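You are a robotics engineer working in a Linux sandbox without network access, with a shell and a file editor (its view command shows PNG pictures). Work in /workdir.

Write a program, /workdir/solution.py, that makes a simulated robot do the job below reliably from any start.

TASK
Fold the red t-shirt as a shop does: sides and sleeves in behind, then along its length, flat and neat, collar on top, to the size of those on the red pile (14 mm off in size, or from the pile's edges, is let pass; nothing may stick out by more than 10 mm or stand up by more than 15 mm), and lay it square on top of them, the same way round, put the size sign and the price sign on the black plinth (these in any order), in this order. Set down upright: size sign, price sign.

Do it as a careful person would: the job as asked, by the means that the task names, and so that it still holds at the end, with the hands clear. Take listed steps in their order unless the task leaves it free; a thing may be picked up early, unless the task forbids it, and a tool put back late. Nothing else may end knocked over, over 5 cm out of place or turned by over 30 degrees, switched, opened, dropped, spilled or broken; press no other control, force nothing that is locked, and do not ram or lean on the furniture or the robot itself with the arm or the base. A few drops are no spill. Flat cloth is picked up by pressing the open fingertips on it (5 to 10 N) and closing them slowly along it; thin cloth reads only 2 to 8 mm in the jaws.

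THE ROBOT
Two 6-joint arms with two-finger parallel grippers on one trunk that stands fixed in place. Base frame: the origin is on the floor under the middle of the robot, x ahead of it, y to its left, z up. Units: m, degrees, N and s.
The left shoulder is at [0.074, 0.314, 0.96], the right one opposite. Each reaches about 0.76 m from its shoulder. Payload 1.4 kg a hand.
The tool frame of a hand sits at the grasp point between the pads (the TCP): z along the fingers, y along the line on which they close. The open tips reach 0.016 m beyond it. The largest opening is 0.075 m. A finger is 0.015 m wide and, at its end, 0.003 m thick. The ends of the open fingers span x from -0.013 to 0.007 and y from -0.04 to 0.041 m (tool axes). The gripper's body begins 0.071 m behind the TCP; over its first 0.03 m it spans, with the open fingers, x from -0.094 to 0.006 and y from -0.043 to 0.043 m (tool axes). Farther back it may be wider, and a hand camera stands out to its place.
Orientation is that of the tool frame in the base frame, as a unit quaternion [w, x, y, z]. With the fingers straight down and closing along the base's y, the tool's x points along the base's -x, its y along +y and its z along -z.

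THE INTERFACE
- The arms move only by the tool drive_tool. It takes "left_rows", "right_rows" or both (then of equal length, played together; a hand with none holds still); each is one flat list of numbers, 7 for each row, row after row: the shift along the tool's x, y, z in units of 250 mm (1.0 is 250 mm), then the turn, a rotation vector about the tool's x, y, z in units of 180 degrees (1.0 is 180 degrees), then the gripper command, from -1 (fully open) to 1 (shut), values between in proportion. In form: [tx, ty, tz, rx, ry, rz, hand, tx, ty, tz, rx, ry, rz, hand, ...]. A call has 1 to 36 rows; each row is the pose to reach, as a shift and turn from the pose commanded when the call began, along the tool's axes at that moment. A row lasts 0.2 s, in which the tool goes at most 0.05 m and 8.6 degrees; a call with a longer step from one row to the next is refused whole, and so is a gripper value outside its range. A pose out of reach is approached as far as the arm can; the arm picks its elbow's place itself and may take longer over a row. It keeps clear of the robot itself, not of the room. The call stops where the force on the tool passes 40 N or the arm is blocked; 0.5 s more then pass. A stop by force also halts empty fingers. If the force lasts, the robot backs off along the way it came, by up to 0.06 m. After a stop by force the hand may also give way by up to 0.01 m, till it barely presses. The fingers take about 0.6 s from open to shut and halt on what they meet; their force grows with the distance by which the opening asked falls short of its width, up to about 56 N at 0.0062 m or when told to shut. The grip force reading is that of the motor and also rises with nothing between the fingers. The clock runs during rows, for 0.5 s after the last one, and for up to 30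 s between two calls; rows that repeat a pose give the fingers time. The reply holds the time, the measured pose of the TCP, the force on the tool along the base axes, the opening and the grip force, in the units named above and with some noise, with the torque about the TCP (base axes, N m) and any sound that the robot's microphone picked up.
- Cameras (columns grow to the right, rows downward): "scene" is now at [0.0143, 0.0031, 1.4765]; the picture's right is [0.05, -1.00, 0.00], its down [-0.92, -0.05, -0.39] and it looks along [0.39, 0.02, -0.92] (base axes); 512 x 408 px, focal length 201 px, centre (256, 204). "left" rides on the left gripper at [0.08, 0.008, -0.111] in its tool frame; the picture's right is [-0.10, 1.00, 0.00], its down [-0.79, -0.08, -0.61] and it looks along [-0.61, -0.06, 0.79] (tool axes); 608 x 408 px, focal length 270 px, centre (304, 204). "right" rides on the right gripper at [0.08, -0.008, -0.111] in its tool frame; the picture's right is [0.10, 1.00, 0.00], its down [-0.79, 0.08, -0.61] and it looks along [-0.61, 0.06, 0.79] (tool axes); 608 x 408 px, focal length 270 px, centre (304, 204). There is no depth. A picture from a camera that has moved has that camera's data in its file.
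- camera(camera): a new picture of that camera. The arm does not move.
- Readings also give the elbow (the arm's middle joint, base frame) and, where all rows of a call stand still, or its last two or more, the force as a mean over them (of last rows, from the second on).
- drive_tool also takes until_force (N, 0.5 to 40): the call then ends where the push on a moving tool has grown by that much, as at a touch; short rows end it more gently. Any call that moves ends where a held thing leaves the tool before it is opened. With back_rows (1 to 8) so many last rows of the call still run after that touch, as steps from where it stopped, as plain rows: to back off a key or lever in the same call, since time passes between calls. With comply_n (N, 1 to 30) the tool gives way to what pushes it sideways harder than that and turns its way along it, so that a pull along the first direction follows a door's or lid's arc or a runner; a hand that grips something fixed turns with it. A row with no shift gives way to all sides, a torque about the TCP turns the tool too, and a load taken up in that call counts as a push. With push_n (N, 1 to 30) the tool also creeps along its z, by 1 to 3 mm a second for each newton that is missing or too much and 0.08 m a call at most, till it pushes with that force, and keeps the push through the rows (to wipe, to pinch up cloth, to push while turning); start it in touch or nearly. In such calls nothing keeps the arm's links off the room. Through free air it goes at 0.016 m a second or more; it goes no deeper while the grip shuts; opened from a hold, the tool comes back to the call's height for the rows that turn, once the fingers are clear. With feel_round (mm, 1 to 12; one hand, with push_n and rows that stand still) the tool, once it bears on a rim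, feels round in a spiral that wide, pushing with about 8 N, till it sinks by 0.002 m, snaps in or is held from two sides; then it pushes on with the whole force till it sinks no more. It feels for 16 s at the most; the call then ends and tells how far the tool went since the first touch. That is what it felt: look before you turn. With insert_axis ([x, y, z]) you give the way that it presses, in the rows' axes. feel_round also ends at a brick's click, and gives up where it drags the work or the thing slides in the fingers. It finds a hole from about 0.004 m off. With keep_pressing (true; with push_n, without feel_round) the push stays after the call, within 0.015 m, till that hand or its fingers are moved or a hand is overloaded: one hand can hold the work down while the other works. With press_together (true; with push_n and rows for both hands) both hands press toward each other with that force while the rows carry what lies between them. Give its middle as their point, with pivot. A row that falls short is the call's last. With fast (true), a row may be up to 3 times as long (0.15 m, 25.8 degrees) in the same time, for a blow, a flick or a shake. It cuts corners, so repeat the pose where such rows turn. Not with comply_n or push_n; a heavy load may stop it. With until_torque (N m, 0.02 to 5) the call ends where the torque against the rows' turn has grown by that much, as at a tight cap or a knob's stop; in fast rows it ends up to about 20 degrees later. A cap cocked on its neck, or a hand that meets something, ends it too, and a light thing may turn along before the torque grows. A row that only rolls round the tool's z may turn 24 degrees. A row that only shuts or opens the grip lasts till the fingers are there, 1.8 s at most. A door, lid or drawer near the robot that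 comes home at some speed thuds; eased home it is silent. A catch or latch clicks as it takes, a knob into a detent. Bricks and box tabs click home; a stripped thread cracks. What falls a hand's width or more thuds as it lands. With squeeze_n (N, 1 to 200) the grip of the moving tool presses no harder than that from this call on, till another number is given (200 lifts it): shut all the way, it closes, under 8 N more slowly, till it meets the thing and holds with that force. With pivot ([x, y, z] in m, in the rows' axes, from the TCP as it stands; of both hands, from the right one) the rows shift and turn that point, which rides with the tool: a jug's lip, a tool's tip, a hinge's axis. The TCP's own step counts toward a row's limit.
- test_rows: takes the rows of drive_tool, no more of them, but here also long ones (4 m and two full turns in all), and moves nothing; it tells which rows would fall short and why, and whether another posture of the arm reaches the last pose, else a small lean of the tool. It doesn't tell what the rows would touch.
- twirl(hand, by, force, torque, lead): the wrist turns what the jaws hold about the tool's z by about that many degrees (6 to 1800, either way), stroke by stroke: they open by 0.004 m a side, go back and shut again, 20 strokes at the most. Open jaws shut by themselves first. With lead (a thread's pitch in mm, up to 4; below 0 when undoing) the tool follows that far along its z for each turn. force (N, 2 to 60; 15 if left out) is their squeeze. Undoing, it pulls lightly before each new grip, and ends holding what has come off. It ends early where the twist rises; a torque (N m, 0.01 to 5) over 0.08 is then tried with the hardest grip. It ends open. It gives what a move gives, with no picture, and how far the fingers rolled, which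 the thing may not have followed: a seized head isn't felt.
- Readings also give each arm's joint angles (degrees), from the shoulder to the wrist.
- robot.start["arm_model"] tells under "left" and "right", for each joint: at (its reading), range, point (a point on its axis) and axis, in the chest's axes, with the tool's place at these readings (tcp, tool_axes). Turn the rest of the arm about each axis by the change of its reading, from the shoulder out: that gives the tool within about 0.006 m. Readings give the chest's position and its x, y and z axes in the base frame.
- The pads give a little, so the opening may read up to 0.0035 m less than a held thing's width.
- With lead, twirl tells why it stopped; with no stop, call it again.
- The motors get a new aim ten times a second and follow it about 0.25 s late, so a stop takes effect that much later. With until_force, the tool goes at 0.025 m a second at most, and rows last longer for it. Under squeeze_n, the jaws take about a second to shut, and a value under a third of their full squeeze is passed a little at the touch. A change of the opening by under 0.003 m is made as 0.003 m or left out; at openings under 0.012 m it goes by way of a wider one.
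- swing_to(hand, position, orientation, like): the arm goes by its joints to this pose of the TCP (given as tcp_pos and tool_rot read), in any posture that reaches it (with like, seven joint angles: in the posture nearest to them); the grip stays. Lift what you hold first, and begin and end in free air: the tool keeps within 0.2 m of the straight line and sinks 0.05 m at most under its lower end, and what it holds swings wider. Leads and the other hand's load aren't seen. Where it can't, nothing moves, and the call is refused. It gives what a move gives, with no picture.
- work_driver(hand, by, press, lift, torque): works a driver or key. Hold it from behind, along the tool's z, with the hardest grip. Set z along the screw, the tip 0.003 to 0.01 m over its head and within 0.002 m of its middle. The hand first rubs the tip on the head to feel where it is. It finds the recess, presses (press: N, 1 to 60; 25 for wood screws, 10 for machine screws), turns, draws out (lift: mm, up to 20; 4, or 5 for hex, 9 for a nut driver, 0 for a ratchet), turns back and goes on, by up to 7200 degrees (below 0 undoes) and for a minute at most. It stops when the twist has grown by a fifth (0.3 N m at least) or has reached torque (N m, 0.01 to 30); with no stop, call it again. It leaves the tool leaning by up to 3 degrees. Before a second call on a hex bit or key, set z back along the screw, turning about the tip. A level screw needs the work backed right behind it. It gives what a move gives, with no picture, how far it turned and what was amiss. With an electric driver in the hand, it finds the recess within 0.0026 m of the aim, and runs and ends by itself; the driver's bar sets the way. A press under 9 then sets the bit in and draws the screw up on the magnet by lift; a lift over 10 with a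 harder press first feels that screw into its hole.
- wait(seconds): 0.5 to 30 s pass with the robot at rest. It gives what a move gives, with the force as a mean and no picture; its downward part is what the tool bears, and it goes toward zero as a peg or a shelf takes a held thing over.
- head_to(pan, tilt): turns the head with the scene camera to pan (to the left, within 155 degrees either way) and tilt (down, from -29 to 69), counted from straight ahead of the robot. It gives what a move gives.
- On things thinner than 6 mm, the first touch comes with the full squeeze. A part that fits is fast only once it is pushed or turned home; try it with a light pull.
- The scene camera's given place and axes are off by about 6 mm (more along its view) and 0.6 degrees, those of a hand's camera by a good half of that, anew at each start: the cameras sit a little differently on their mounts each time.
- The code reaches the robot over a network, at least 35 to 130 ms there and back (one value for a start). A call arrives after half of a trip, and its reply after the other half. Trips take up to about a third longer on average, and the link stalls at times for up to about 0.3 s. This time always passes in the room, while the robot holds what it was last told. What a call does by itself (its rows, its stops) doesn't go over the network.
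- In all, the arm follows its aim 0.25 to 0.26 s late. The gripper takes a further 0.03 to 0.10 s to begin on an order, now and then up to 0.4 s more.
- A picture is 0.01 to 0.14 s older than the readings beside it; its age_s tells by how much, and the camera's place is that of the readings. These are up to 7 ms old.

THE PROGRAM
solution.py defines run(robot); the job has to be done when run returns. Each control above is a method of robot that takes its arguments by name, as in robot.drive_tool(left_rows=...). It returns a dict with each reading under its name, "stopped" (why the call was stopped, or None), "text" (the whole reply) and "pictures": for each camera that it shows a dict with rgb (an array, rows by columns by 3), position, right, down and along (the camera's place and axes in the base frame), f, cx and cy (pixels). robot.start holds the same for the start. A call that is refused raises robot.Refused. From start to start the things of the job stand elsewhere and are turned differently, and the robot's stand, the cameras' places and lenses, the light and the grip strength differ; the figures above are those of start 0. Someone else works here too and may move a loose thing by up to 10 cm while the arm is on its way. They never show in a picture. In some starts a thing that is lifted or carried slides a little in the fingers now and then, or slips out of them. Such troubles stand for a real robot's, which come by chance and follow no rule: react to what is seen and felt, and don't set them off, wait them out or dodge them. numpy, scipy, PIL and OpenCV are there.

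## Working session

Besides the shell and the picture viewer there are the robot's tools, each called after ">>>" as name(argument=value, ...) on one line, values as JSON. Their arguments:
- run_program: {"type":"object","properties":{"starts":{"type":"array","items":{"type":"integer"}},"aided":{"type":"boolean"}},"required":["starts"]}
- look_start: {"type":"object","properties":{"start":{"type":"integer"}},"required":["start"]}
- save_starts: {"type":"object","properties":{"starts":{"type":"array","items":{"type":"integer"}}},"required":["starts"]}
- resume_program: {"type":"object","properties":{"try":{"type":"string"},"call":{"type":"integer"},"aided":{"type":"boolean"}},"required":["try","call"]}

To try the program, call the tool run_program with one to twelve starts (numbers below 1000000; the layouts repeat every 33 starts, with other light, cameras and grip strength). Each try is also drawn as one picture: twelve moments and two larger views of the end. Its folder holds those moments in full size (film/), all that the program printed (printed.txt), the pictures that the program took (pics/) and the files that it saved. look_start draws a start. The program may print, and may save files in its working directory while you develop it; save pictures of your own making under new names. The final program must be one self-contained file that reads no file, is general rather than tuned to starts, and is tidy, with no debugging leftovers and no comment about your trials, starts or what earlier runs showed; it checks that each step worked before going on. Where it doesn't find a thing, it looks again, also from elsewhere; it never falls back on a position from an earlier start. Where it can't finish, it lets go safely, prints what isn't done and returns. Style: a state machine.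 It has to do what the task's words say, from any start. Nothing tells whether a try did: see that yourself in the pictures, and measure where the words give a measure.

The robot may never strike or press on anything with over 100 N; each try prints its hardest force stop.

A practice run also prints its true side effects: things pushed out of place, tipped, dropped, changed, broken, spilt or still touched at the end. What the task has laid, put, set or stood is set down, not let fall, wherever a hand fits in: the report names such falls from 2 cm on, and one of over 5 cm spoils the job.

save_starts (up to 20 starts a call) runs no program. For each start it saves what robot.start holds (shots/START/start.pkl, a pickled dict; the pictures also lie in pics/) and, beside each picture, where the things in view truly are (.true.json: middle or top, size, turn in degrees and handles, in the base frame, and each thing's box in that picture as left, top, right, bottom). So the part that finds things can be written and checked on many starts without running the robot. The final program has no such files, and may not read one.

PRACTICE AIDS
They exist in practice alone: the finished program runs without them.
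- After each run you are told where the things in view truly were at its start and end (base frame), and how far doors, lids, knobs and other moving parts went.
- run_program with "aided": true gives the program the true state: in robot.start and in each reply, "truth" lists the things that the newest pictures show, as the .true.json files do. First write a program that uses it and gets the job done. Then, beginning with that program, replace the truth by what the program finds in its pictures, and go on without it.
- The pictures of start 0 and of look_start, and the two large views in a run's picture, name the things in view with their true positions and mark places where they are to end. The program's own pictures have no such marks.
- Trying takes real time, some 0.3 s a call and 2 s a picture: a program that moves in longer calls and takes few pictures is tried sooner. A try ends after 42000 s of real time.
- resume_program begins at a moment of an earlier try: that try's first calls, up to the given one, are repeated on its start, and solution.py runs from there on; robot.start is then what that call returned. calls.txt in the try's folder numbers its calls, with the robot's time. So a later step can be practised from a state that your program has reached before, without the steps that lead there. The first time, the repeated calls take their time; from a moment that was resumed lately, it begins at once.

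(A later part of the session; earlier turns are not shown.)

```bash
cd /workdir && sed -n 1,620p solution.py
```

```text
"""Folds the red t-shirt, lays it on the red pile and stands the two signs on the black plinth.

The hands and cameras are first calibrated on the open shirt. It takes both hands to lay the folded shirt down flat, so
the pile is slid to where both reach it, and back afterwards. The state machine is the class Job at the end.
"""

import copy
import itertools

import cv2
import numpy as np
from scipy import ndimage, optimize, spatial
from scipy.spatial.transform import Rotation

# ---------------------------------------------------------------- geometry

HANDS = ("left", "right")
SIGN = {"left": 1, "right": -1}
UP = np.array([0.0, 0.0, 1.0])
TABLE = 0.74  # height of the table top in the calibrated frame
TIP = np.array([0.003, 0.0, 0.016])  # middle of the fingertips, tool frame
FULL_OPEN = 0.075
HAND_CAMERA = np.array([0.08, 0.0, -0.111])
HAND_BULK = np.array([*itertools.product((-0.094, -0.044, 0.006), (-0.055, 0, 0.055), (-0.071, -0.1)),
                      *itertools.product((0.055, 0.08, 0.105), (-0.025, 0, 0.025), (-0.086, -0.111, -0.136))])
FINGER_SECTIONS = ((0.016, 0, 0.006), (-0.01, -0.02, 0.012), (-0.04, -0.042, 0.022))  # z, least x and thickness
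UPPER_ARM, FOREARM, WRIST, HAND, FINGER_OFFSET = 0.264, 0.2522, 0.074, 0.1663, 0.044
ELBOW_OFFSET = 13.76
JOINT_RANGES = (147, 117, 174, 88, 87, 118)
SAFE_RANGES = (140, 112, 168, 81, 75, 113)  # these leave room for what the calibration adds


class Failed(Exception):
    """A step did not work."""


def vec(*values):
    return np.array(values, float)


def unit(v):
    return v / np.linalg.norm(v)


def wrap(angle, period=360):
    return (angle + period / 2) % period - period / 2


def bearing(v):
    return np.degrees(np.arctan2(v[1], v[0]))


def turn(axis, degrees):
    return Rotation.from_euler(axis, degrees, degrees=True).as_matrix()


def exp_turn(rotvec):
    return Rotation.from_rotvec(rotvec).as_matrix()


def log_turn(matrix):
    return Rotation.from_matrix(matrix).as_rotvec()


def attitude(yaw, tilt=0.0, side=0.0):
    """Fingers down and closing across the heading `yaw`, leaning ahead by `tilt` and to the left by `side`."""
    return turn("z", yaw) @ turn("y", -tilt) @ turn("x", side) @ np.diag([-1.0, 1.0, -1.0])


class Frame:
    """A place and a heading on the table: u runs along the heading, v to its left."""

    def __init__(self, origin, yaw):
        self.origin = vec(origin[0], origin[1], TABLE)
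        self.yaw = yaw
        self.axes = turn("z", yaw)

    def at(self, u, v, z=0.0):
        return self.origin + self.axes @ vec(u, v, z)

    def local(self, points):
        return (np.asarray(points)[..., :2] - self.origin[:2]) @ self.axes[:2, :2]

    def world(self, points):
        return np.asarray(points) @ self.axes[:2, :2].T + self.origin[:2]

    def moved(self, u, v, yaw=0.0):
        return Frame(self.at(u, v), self.yaw + yaw)

    def towards(self, other, share):
        return Frame(self.origin + (other.origin - self.origin) * share, self.yaw + (other.yaw - self.yaw) * share)

    def distance(self, other):
        return np.linalg.norm(other.origin - self.origin)

    def way_to(self, other):
        """The frames from this one to the other, in small steps."""
        count = int(max(self.distance(other) / 0.02, abs(other.yaw - self.yaw) / 6)) + 2
        return [self.towards(other, share) for share in np.linspace(0, 1, count)]


def arm_base(hand):
    return vec(0.06, 0.3 * SIGN[hand], 0.9602)


class Posture:
    """The arm's elbow-up posture for a pose of the TCP."""

    def __init__(self, hand, pos, rot):
        self.pos, self.rot, self.base = pos, rot, arm_base(hand)
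        fingers = rot[:, 2]
        self.cuff = pos - HAND * fingers - FINGER_OFFSET * rot[:, 0]
        swing = bearing(self.cuff - self.base)
        out, self.across, _ = turn("z", swing).T
        pitch = np.arctan2(fingers[2], fingers @ out)
        link = out * np.cos(pitch) + UP * np.sin(pitch)
        self.wrist = self.cuff - WRIST * link
        self.shoulder = self.base + 0.02 * out
        ahead, above = (self.wrist - self.shoulder) @ out, self.wrist[2] - self.shoulder[2]
        span = np.hypot(ahead, above)
        bend = np.arccos(np.clip((span**2 - UPPER_ARM**2 - FOREARM**2) / (2 * UPPER_ARM * FOREARM), -1, 1))
        rise = np.arctan2(above, ahead) + np.arctan2(FOREARM * np.sin(bend), UPPER_ARM + FOREARM * np.cos(bend))
        self.elbow = self.shoulder + UPPER_ARM * (out * np.cos(rise) + UP * np.sin(rise))
        self.pivot = np.cross(self.across, link)
        roll = np.arctan2(rot[:, 0] @ np.cross(fingers, self.pivot), rot[:, 0] @ self.pivot)
        sway = np.arcsin(np.clip(fingers @ self.across, -1, 1))
        lean, fold = 90 - np.degrees(rise), np.degrees(bend) + ELBOW_OFFSET
        self.joints = vec(swing, lean, fold, 90 - lean - fold - np.degrees(pitch), np.degrees(sway), np.degrees(roll))
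        self.slack = UPPER_ARM + FOREARM - span

    def reachable(self, slack, ranges=SAFE_RANGES):
        return self.slack >= slack and bool(np.all(np.abs(self.joints) <= ranges))

    def error_model(self):
        """How the true pose (shift, turn) follows from joint offsets, sag under gravity and a shift of the base."""
        axes = np.array([UP, self.across, self.across, self.across, -self.pivot, self.rot[:, 2]])
        points = np.array([self.base, self.shoulder, self.elbow, self.wrist, self.cuff, self.cuff])
        jacobian = np.vstack([np.cross(axes, self.pos - points).T, axes.T])
        centres = [(self.shoulder + self.elbow) / 2, (self.elbow + self.wrist) / 2, (self.wrist + self.cuff) / 2,
                   self.cuff + 0.06 * self.rot[:, 2]]
        masses = (1.3, 1.0, 0.45, 1.1)
        load = [sum(m * axes[j] @ np.cross(c - points[j], -9.8 * UP) for c, m in zip(centres[j - 1:], masses[j - 1:]))
                for j in range(1, 5)]
        return np.hstack([jacobian, jacobian[:, 1:5] * load / (10, 5, 1, 0.3), np.eye(6)[:, :3]])


def forward(hand, joints):
    """The pose of the TCP for the joint angles of a Posture."""
    swing, lean, fold, pitch, sway, roll = joints
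    rot = turn("z", swing)
    pos = arm_base(hand) + 0.02 * rot[:, 0]
    for angle, length in ((lean, UPPER_ARM), (fold - ELBOW_OFFSET, FOREARM), (pitch + ELBOW_OFFSET, WRIST)):
        rot = rot @ turn("y", angle)
        pos = pos + length * rot[:, 2]
    rot = rot @ turn("x", -sway) @ turn("z", roll)
    return pos + rot @ vec(FINGER_OFFSET, 0, HAND), rot


def reachable(hand, tip, rot, slack):
    return Posture(hand, tip - rot @ TIP, rot).reachable(slack)


def lean_to_reach(hand, tip, rot, axis=None, most=50, slack=0.014):
    """`rot` leaned as little as needed to reach `tip`: about `axis`, or else straight away from the shoulder."""
    away = np.cross(unit((tip - arm_base(hand)) * (1, 1, 0)), UP)
    axis = away if axis is None else axis * np.sign(axis @ away)
    for angle in np.radians(np.arange(0, most + 0.1, 0.5)):
        leaned = exp_turn(axis * angle) @ rot
        if reachable(hand, tip, leaned, slack):
            return leaned
    raise Failed(f"the {hand} hand can't reach {np.round(tip, 2)}")


def least_tilt(hand, tip, yaw, slack=0.016):
    for tilt in range(48):
        if reachable(hand, tip, attitude(yaw, tilt), slack):
            return tilt
    raise Failed(f"the {hand} hand can't reach {np.round(tip, 2)}")


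def mirrored(half, other_half=None):
    """A closed outline from its left half, which is given in millimetres."""
    return np.vstack([half, np.multiply(half if other_half is None else other_half, (1, -1))[::-1]]) / 1000


def hull(points):
    return points[spatial.ConvexHull(points).vertices[::-1]]


def inside(points, polygon):
    """How deep the points lie within a convex polygon whose corners run clockwise."""
    sides = np.roll(polygon, -1, 0) - polygon
    normals = sides[:, ::-1] * (1, -1) / np.linalg.norm(sides, axis=1, keepdims=True)
    return (points[..., :2] @ normals.T - (polygon * normals).sum(1)).min(-1)


def gap(one, other):
    """The room between two convex polygons, below zero where they overlap."""
    return -inside(np.zeros(2), hull((one[:, None] - other).reshape(-1, 2)))


class Block:
    """A thing that stands on the table, or `base` over it."""

    def __init__(self, frame, polygon, top, base=0.0):
        self.frame, self.top, self.base = frame, top, base
        self.outline = hull(frame.world(polygon))


def keeps_clear(tip, rot, opening, blocks):
    """Whether the hand's body and camera are clear of the table, and they and the fingers clear of the blocks."""
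    fingers = [(x, y * (opening / 2 + thickness), z)
               for z, back, thickness in FINGER_SECTIONS for x in (back, 0.008) for y in (-1, 1)]
    points = tip + (np.vstack([HAND_BULK, fingers]) - TIP) @ rot.T
    hits = ((inside(points, block.outline) > -0.006) & (points[:, 2] < TABLE + block.top + 0.006) for block in blocks)
    return points[:len(HAND_BULK), 2].min() > TABLE + 0.008 and not any(hit.any() for hit in hits)


def polygon_offsets(points, polygon):
    """Each point's signed offset from the nearest side of a polygon, that side's normal, and the distance."""
    sides = np.roll(polygon, -1, 0) - polygon
    rel = points[:, None] - polygon
    rel = rel - np.clip((rel * sides).sum(-1) / (sides**2).sum(-1), 0, 1)[..., None] * sides
    nearest = np.linalg.norm(rel, axis=-1).argmin(1)
    rel = rel[np.arange(len(points)), nearest]
    normals = (sides[:, ::-1] * (-1, 1) / np.linalg.norm(sides, axis=1, keepdims=True))[nearest]
    return (rel * normals).sum(1), normals, np.linalg.norm(rel, axis=1)


# ---------------------------------------------------------------- pictures

class View:
    """A picture and the pose of its camera."""

    def __init__(self, picture):
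        self.rgb = np.ascontiguousarray(picture["rgb"])
        self.origin = np.array(picture["position"], float)
        axes = np.column_stack([picture["right"], picture["down"], picture["along"]])
        self.axes = Rotation.from_matrix(axes).as_matrix()
        self.focal = picture["f"]
        self.centre = vec(picture["cx"], picture["cy"]) - 0.5

    def corrected(self, mount, error=np.zeros(6), about=np.zeros(3)):
        """The view with its carrier moved by `error` about a point, and the camera moved by `mount` on it."""
        view = copy.copy(self)
        twist = exp_turn(error[3:])
        axes = twist @ self.axes
        view.origin = about + error[:3] + twist @ (self.origin - about) + axes @ mount[:3]
        view.axes = axes @ exp_turn(mount[3:])
        return view

    def without(self, frame, polygon, top):
        """The view with a thing on the table blacked out."""
        view = copy.copy(self)
        view.rgb = self.rgb.copy()
        for height in np.linspace(0, top, 5):
            outline = np.round(self.project(np.array([frame.at(*p, height) for p in polygon]))).astype(np.int32)
            cv2.fillPoly(view.rgb, [outline], 0)
            cv2.polylines(view.rgb, [outline], True, 0, 3)
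        return view

    def project(self, points):
        local = (points - self.origin) @ self.axes
        return self.centre + self.focal * local[..., :2] / np.maximum(local[..., 2:], 1e-6)

    def rays(self, pixels):
        plane = (np.asarray(pixels, float) - self.centre) / self.focal
        return np.concatenate([plane, np.ones_like(plane[..., :1])], -1) @ self.axes.T

    def lift(self, pixels, height):
        """The points at `height` over the table that the pixels show."""
        rays = self.rays(pixels)
        return self.origin + rays * (TABLE + height - self.origin[2]) / np.minimum(rays[..., 2:], -1e-3)

    def pixels(self):
        return np.moveaxis(np.indices(self.rgb.shape[:2])[::-1], 0, -1)

    def ground(self, height):
        return self.lift(self.pixels(), height)

    def sample(self, image, points):
        pixels = self.project(points).astype(np.float32)
        return cv2.remap(image, pixels[..., 0], pixels[..., 1], cv2.INTER_LINEAR)

    def redness(self):
        rgb = self.rgb.astype(np.float32)
        return (rgb[..., 0] - rgb[..., 1]) / (rgb[..., 0] + rgb[..., 1] + 10)

    def red_mask(self):
        """Red cloth; the yellow sign is told from it by its lack of blue."""
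        rgb = cv2.GaussianBlur(self.rgb, (0, 0), 0.7).astype(np.float32)
        red, green, blue = np.moveaxis(rgb, -1, 0)
        return ((red - green) / (red + green + 10) > 0.25) & (green - blue < red - green)

    def cloth_mask(self):
        """Red cloth with its print, which may reach to the collar."""
        red = self.red_mask()
        return ndimage.binary_fill_holes(red | ndimage.binary_closing(red, np.ones((1, 11))))

    def cloth_edges(self):
        """The border between red cloth and the bare table, to a fraction of a pixel."""
        redness, mask = self.redness(), self.red_mask()
        contours = cv2.findContours(mask.astype(np.uint8), cv2.RETR_EXTERNAL, cv2.CHAIN_APPROX_NONE)[0]
        pixels = np.vstack([np.zeros((0, 2), int)] + [c[:, 0] for c in contours if len(c) > 60])
        smooth = cv2.GaussianBlur(redness, (0, 0), 1.2)
        inward = np.column_stack([cv2.Sobel(smooth, cv2.CV_32F, *d)[pixels[:, 1], pixels[:, 0]]
                                  for d in ((1, 0), (0, 1))])
        inward /= np.linalg.norm(inward, axis=1, keepdims=True) + 1e-9
        line = (pixels[:, None] + np.arange(-5, 5.1, 0.25)[:, None] * inward[:, None]).T[::-1]
        profile = ndimage.map_coordinates(redness, line, order=1, cval=np.nan)
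        bright = ndimage.map_coordinates(self.rgb[..., 0].astype(np.float32), line, order=1)
        low, high = profile[:6].mean(0), profile[-6:].mean(0)
        shift = 5.125 - 0.25 * np.clip((profile - low) / (high - low + 1e-6), 0, 1).sum(0)
        good = (high - low > 0.2) & (np.abs(shift) < 2.5) & (bright[:6].mean(0) > 0.8 * bright[-6:].mean(0))
        return (pixels + shift[:, None] * inward)[good]


def table_grid(step, height, xs=(0.1, 0.9), ys=(-0.8, 0.8)):
    x, y = np.meshgrid(np.arange(*xs, step), np.arange(*ys, step), indexing="ij")
    return np.stack([x, y, np.full_like(x, TABLE + height)], -1)


# Outlines of the t-shirt. They begin at the hem, whose middle is the origin; u runs to the collar.
COLLAR = [(344.4, 54.5), (354.5, 45.7), (345.8, 29.5), (342, 16), (341, 1)]
OPEN_SIDE = [(0, 134.6), (205.6, 133.8), (191, 170), (265, 214), (275, 200), (296.3, 162), (318.3, 114.5)] + COLLAR
FOLDED_SIDE = [(0, 70), (100, 74), (270, 75), (334, 74)] + COLLAR
SHIRT, HALF_FOLDED, STRIP = mirrored(OPEN_SIDE), mirrored(FOLDED_SIDE, OPEN_SIDE), mirrored(FOLDED_SIDE)
HEM_CORNER, _, CUFF_LOW, CUFF_TOP, _, _, SHOULDER = SHIRT[:7]
CLOTH, FOLD_EDGE = 0.002, 0.005  # how high the outermost line of a flat edge and of a fold lies


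def off_cuffs(local):
    return (np.abs(local[:, 1]) < 0.165) | (local[:, 0] > 0.264)


def off_lower_sides(local):
    return (local[:, 0] > 0.15) | (np.abs(local[:, 1]) < 0.04)


def fit_outline(points, frame, polygon, keep=None, scales=(0.01, 0.005, 0.002, 0.002)):
    """Moves `frame` till its polygon lies on the points; also gives how many of them lie on it."""
    for scale in np.repeat(scales, 3):
        local = frame.local(points)
        offset, normal, distance = polygon_offsets(local, polygon)
        weight = (distance < 5 * scale) / (1 + (offset / scale) ** 2) * (keep(local) if keep else 1)
        rows = np.column_stack([normal, normal[:, 1] * local[:, 0] - normal[:, 0] * local[:, 1]])
        step = np.linalg.solve(rows.T @ (rows * weight[:, None]) + np.diag([0.1, 0.1, 0.001]),
                               rows.T @ (weight * offset))
        frame = frame.moved(step[0], step[1], np.degrees(step[2]))
    return frame, int((distance < 0.004).sum())


def match_outline(view, mask, polygon, height, yaws):
    """Where on the table the polygon covers the mask best, and how well."""
    step = 0.005
    middle = (polygon.min(0) + polygon.max(0)) / 2
    half = int(np.linalg.norm(polygon - middle, axis=1).max() / step) + 6
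    grid = table_grid(step, height, xs=(0.0, 1.0))
    seen = view.sample(mask.astype(np.float32), grid)
    best = (0.0, None)
    for yaw in yaws:
        shape = np.zeros((2 * half + 1,) * 2, np.uint8)
        corners = Frame((0, 0), yaw).world(polygon - middle) / step + half
        cv2.fillPoly(shape, [np.round(corners[:, ::-1]).astype(np.int32)], 1)
        kernel = 2.0 * shape - cv2.dilate(shape, np.ones((7, 7)))
        score = cv2.filter2D(seen, -1, kernel.astype(np.float32) / shape.sum(), borderType=cv2.BORDER_CONSTANT)
        if score.max() > best[0]:
            best = (score.max(), Frame(grid[np.unravel_index(score.argmax(), score.shape)], yaw).moved(*-middle))
    return best


def find_open_shirt(view):
    """The frame of the open shirt: origin in the middle of the hem, heading to the collar."""
    score, frame = match_outline(view, view.red_mask(), SHIRT, CLOTH, range(-45, 46, 3))
    if score < 0.75:
        raise Failed("no open red t-shirt in view")
    return fit_outline(view.lift(view.cloth_edges(), CLOTH), frame, SHIRT, off_cuffs)[0]


# Outlines, around their middles, of the pile and of the t-shirt when it is folded into a package.
WIDTH, LENGTH = 0.163, 0.178
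PILE = mirrored([(-90, 55), (-81, 68), (-35, 76), (35, 77), (57, 74), (68, 57), (78, 41), (70, 22)])
PACKAGE = mirrored([(-89, 75), (-40, 80), (20, 78), (73, 70), (81, 44)])
PILE_TOP, PACKAGE_TOP, STACK_TOP = 0.04, 0.024, 0.06


def red_blobs(view):
    """Masks of the red things on the table that are about as large as a folded shirt."""
    labels, count = ndimage.label(view.cloth_mask())
    seen = view.sample(labels.astype(np.float32), table_grid(0.005, 0.02))
    return [labels == k for k in range(1, count + 1) if 0.5 < (seen == k).sum() * 0.005**2 / (WIDTH * LENGTH) < 1.7]


def block_edges(view, frame, polygon, top):
    """The border of a rounded block; on the sides that face the camera it is the foot, on the others the top."""
    pixels = view.cloth_edges()
    local = frame.local(view.lift(pixels, top / 2))
    _, normals, distance = polygon_offsets(local, polygon)
    facing = ((frame.local(view.origin) - local) * normals).sum(1) > 0
    return view.lift(pixels, np.where(facing, 0.008, top - 0.008)[:, None])[distance < 0.03]


def print_place(view, frame, top):
    """How far ahead of a folded shirt's middle its print lies: below zero if the collar is ahead."""
    local = frame.local(view.ground(top)[view.cloth_mask() & ~view.red_mask()])
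    ahead = local[np.abs(local).max(1, initial=0) < LENGTH / 2, 0]
    return ahead.mean() if len(ahead) > 20 else np.inf


def find_block(view, polygon, top, near=None):
    """The frame of a folded shirt or a pile with its collar ahead, the one nearest to `near`."""
    found, yaws = [], (near.yaw if near else 0) + np.arange(-42, 43, 3)
    for blob in red_blobs(view):
        score, frame = match_outline(view, blob, polygon * 1.05, top / 2, yaws)
        if score > 0.6 and print_place(view, frame, top) < (0.04 if near else 0):
            found.append((score, frame))
    if not found:
        raise Failed("no folded red t-shirt in view")
    frame = max(found, key=lambda match: match[0] if near is None else -match[1].distance(near))[1]
    for _ in range(4):
        frame = fit_outline(block_edges(view, frame, polygon, top), frame, polygon, scales=(0.008, 0.004))[0]
    return frame


SIGN_SIZE = vec(0.052, 0.026, 0.042)
SIGN_NAMES = ("size sign", "price sign")  # the white one and the yellow one
CORNERS = np.array([(-1, 1), (1, 1), (1, -1), (-1, -1)])
SIGN_FOOT = CORNERS * SIGN_SIZE[:2] / 2
PLINTH, PLINTH_TOP = CORNERS * (0.035, 0.092), 0.015
MID_TABLE = CORNERS * (0.22, 0.5) + (0.55, 0)


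def tints(view, table):
    """How blue, how warm and how light each pixel is, next to the wood of the table."""
    red, green, blue = np.moveaxis(cv2.GaussianBlur(view.rgb.astype(np.float32), (0, 0), 0.6) + 4, -1, 0)
    wood = (inside(view.ground(0), table) > 0) & ~view.red_mask()
    if wood.sum() < 2000:
        raise Failed("the table is not in view")
    wood &= green > 0.6 * np.percentile(green[wood], 90)
    return [tint / np.median(tint[wood]) for tint in (blue / green, red / green, green)]


def find_table(view):
    """The outline of the table top, a little inside its edges."""
    blue, warm, light = tints(view, MID_TABLE)
    leeway = 1 + 6 * np.clip(light - 1.1, 0, 0.25)  # gloss makes the wood both lighter and paler
    wood = (np.abs(blue - 1) < 0.07 * leeway) & (np.abs(warm - 1) < 0.05 * leeway) & (light > 0.5)
    labels, count = ndimage.label(ndimage.binary_opening(wood, np.ones((5, 5))))
    if not count:
        raise Failed("the table is not in view")
    top = ndimage.binary_erosion(labels == np.bincount(labels[labels > 0]).argmax())
    return hull(cv2.boxPoints(cv2.minAreaRect(view.ground(0)[top, :2].astype(np.float32))).astype(float))


def find_plinth(view, table):
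    dark = (tints(view, table)[2] < 0.45) & ~view.red_mask() & (inside(view.ground(0), table) > 0)
    score, frame = match_outline(view, dark, PLINTH, PLINTH_TOP / 2, range(-30, 31, 3))
    if score < 0.6:
        raise Failed("the black plinth is not in view")
    return frame


def sign_block(frame, base=0.0):
    return Block(frame, SIGN_FOOT, base + SIGN_SIZE[2], base)


def sign_colour(view, table, white):
    """How white, or else how yellow, each pixel over the table is, from 0 to 1."""
    blue, _, light = tints(view, table)
    free = inside(view.ground(0), table) > 0
    if not white:
        return np.clip((0.9 - blue) / 0.3, 0, 1) * np.clip((light - 0.3) / 0.2, 0, 1) * free
    free &= ~ndimage.binary_dilation(ndimage.binary_fill_holes(view.red_mask()))
    gloss, window = 0, (min(int(0.15 * view.focal / (view.origin[2] - TABLE)), 81),) * 2
    for _ in range(4):
        wood = (free & (np.abs(blue - 1 - gloss) < 0.07) & (light > 0.5)).astype(np.float32)
        gloss = cv2.blur((blue - 1) * wood, window) / (cv2.blur(wood, window) + 0.02)
    whiteness = (blue - 1.02 - gloss) / (0.14 - 0.4 * gloss)
    return np.clip(whiteness, 0, 1) * np.clip((light - 0.45) / 0.2, 0, 1) * free


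def draw_sign(view, frame, base, size, pixels):
    """The share of each pixel that the top of a box of this size would cover, and the share of its sides."""
    faces = [view.project(np.array([frame.at(*corner, base + z) for corner in CORNERS * size[:2] / 2]))
             for z in (0, size[2])]
    blur = 2 * (pixels[0, 1, 0] - pixels[0, 0, 0])
    whole, top = (np.clip(0.5 + inside(pixels, hull(p)) / blur, 0, 1) for p in (np.vstack(faces), faces[1]))
    return top, whole - top


def fit_sign(view, table, plinth, name, size, level=0.6):
    """The misfit and the place of the box of this size, on the table or the plinth, that looks most like the sign."""
    white = name == SIGN_NAMES[0]
    colour = sign_colour(view, table, white)
    labels, _ = ndimage.label(ndimage.binary_opening(colour > level, np.ones((3, 3))))
    places = view.ground(0.6 * size[2])

    def drawn(pose, base, pixels, seen):
        """The sign as it would look; the sides of the white one take on more or less of the tint of the wood."""
        top, sides = draw_sign(view, Frame(pose[:2], pose[2] * 1000), base, size, pixels)
        return top + sides * (np.clip((sides * (seen - top)).sum() / ((sides**2).sum() + 1), 0, 1) if white else 1)

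    best = (0.25, None)
    for label, box in enumerate(ndimage.find_objects(labels), 1):
        own = labels[box] == label
        blob = places[box][own, :2]
        if not 0.025 < np.ptp(blob, axis=0).max() < 0.15:
            continue
        base = PLINTH_TOP * (inside(plinth.local(blob.mean(0)), PLINTH) > 0)
        margin = sum(own.shape) // 5 + 2
        step = margin // 8 + 1
        window = tuple(slice(max(s.start - margin, 0), s.stop + margin, step) for s in box)
        pixels, seen = view.pixels()[window], cv2.blur(colour, (2 * step - 1,) * 2)[window]
        seen = np.minimum(seen / np.percentile(colour[box][own], 80), 1)
        for yaw in (0, 0.06, 0.12):
            fit = optimize.least_squares(lambda pose: (drawn(pose, base, pixels, seen) - seen).ravel(),
                                         np.r_[blob.mean(0), yaw], x_scale=0.01, max_nfev=40)
            shape = drawn(fit.x, base, pixels, seen)
            misfit = 2 * fit.cost / (shape**2).sum().clip(1)
            if misfit < best[0] and shape[1:-1, 1:-1].sum() > 0.97 * shape.sum():
                best = (misfit, sign_block(Frame(fit.x[:2], wrap(fit.x[2] * 1000, 180)), base))
    return best


def find_sign(view, table, plinth, name):
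    """A sign; its frame is in its middle and heads along it. In glare it takes other levels to tell it from wood."""
    fits = []
    for level in (0.6, 0.95, 0.35):
        fits.append(fit_sign(view, table, plinth, name, SIGN_SIZE, level))
        if fits[-1][0] < 0.13:
            break
    sign = min(fits, key=lambda fit: fit[0])[1]
    if sign is None:
        raise Failed(f"the {name} is not in view, or not upright")
    return sign


def sign_contrast(view, table, sign):
    """How much the tint differs from that of the wood all over the place where the sign's top should be."""
    places = np.array([[sign.frame.at(*corner, sign.top) for corner in SIGN_FOOT / 2]])
    return np.abs(view.sample(tints(view, table)[0], places) - 1).min()


def stands_upright(view, table, plinth, name):
    """Whether a close view shows the sign on its foot rather than on its end or its face."""
    upright, *tipped = (fit_sign(view, table, plinth, name, SIGN_SIZE[order])[0]
                        for order in ([0, 1, 2], [2, 1, 0], [0, 2, 1]))
    return upright < 1.6 * min(tipped) + 0.01


# ---------------------------------------------------------------- calibration

ARM_MEAN = np.r_[0, -0.02, 0.005, 0, 0, 0, 0.014, 0.004, 0.008, 0.003, 0, 0, 0]
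ARM_SPREAD = np.r_[0.012, 0.012, 0.012, 0.04, 0.04, 0.06, 0.006, 0.005, 0.005, 0.003, 0.003, 0.003, 0.006]
MOUNT_SPREAD = np.r_[0.004, 0.004, 0.006, 0.006, 0.006, 0.006]
FINGER_ENDS = np.array([(0.006, -0.039, 0.0155), (0.006, 0.039, 0.0155)])


def mount_model(view, about):
    """How a camera's shift and turn on its mount move the view, as a shift of `about` and a turn."""
    return np.block([[view.axes, np.cross(view.axes.T, about - view.origin).T], [np.zeros((3, 3)), view.axes]])


def survey_poses(hand, shirt, count):
    """Poses from which the hand's camera sees the shirt, chosen to show the arm's errors best."""
    rng = np.random.default_rng(0)
    candidates = []
    for _ in range(1500):
        rot = attitude(rng.uniform(-130, 130), rng.uniform(-15, 45), rng.uniform(-30, 30))
        aim = shirt.at(rng.uniform(0.08, 0.22), rng.uniform(-0.06, 0.06))
        pos = aim - rot @ (vec(-0.35, 0, 0.94) * rng.uniform(0.2, 0.34) + HAND_CAMERA)
        posture = Posture(hand, pos, rot)
        if posture.reachable(0.02) and pos[2] > TABLE + 0.12 and min(pos[0], posture.cuff[0]) > 0.24:
            candidates.append((posture, posture.error_model() / vec(2, 2, 2, 8, 8, 8)[:, None] * 1000))
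    if len(candidates) < count:
        raise Failed(f"the {hand} hand can't get a view of the t-shirt")
    known, chosen = np.diag(ARM_SPREAD**-2), []
    for _ in range(count):
        gains = [np.linalg.slogdet(known + model.T @ model)[1] for _, model in candidates]
        posture, model = candidates.pop(int(np.argmax(gains)))
        known += model.T @ model
        chosen.append(posture)
    return sorted(chosen, key=lambda posture: posture.joints[5] * -SIGN[hand])


def find_finger_ends(views, expected):
    """The pixels of the open fingers' ends: the top of what stays dark in all the views."""
    still = np.percentile([view.rgb.max(-1) for view in views], 85, axis=0)
    found = []
    for column, row in np.round(expected).astype(int):
        patch = still[row - 30:row + 40, column - 25:column + 26]
        labels, _ = ndimage.label(patch < (patch.min() + np.median(patch[:10])) / 2)
        rows, columns = np.nonzero(labels == np.bincount(labels[labels > 0]).argmax())
        found.append((column - 25 + columns[rows <= rows.min() + 1].mean(), row - 30 + rows.min() - 0.5))
    return np.array(found)


class Calibration:
    """Where hands and cameras truly are, given the readings."""

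    def __init__(self):
        self.arm = {hand: ARM_MEAN.copy() for hand in HANDS}
        self.mount = {camera: np.zeros(6) for camera in HANDS + ("scene",)}

    def error(self, hand, pos, rot):
        return Posture(hand, pos, rot).error_model() @ self.arm[hand]

    def to_true(self, hand, pos, rot):
        error = self.error(hand, pos, rot)
        return pos + error[:3], exp_turn(error[3:]) @ rot

    def to_read(self, hand, pos, rot):
        read = pos, rot
        for _ in range(3):
            error = self.error(hand, *read)
            read = pos - error[:3], exp_turn(-error[3:]) @ rot
        return read

    def view(self, camera, view, pose):
        if camera == "scene":
```

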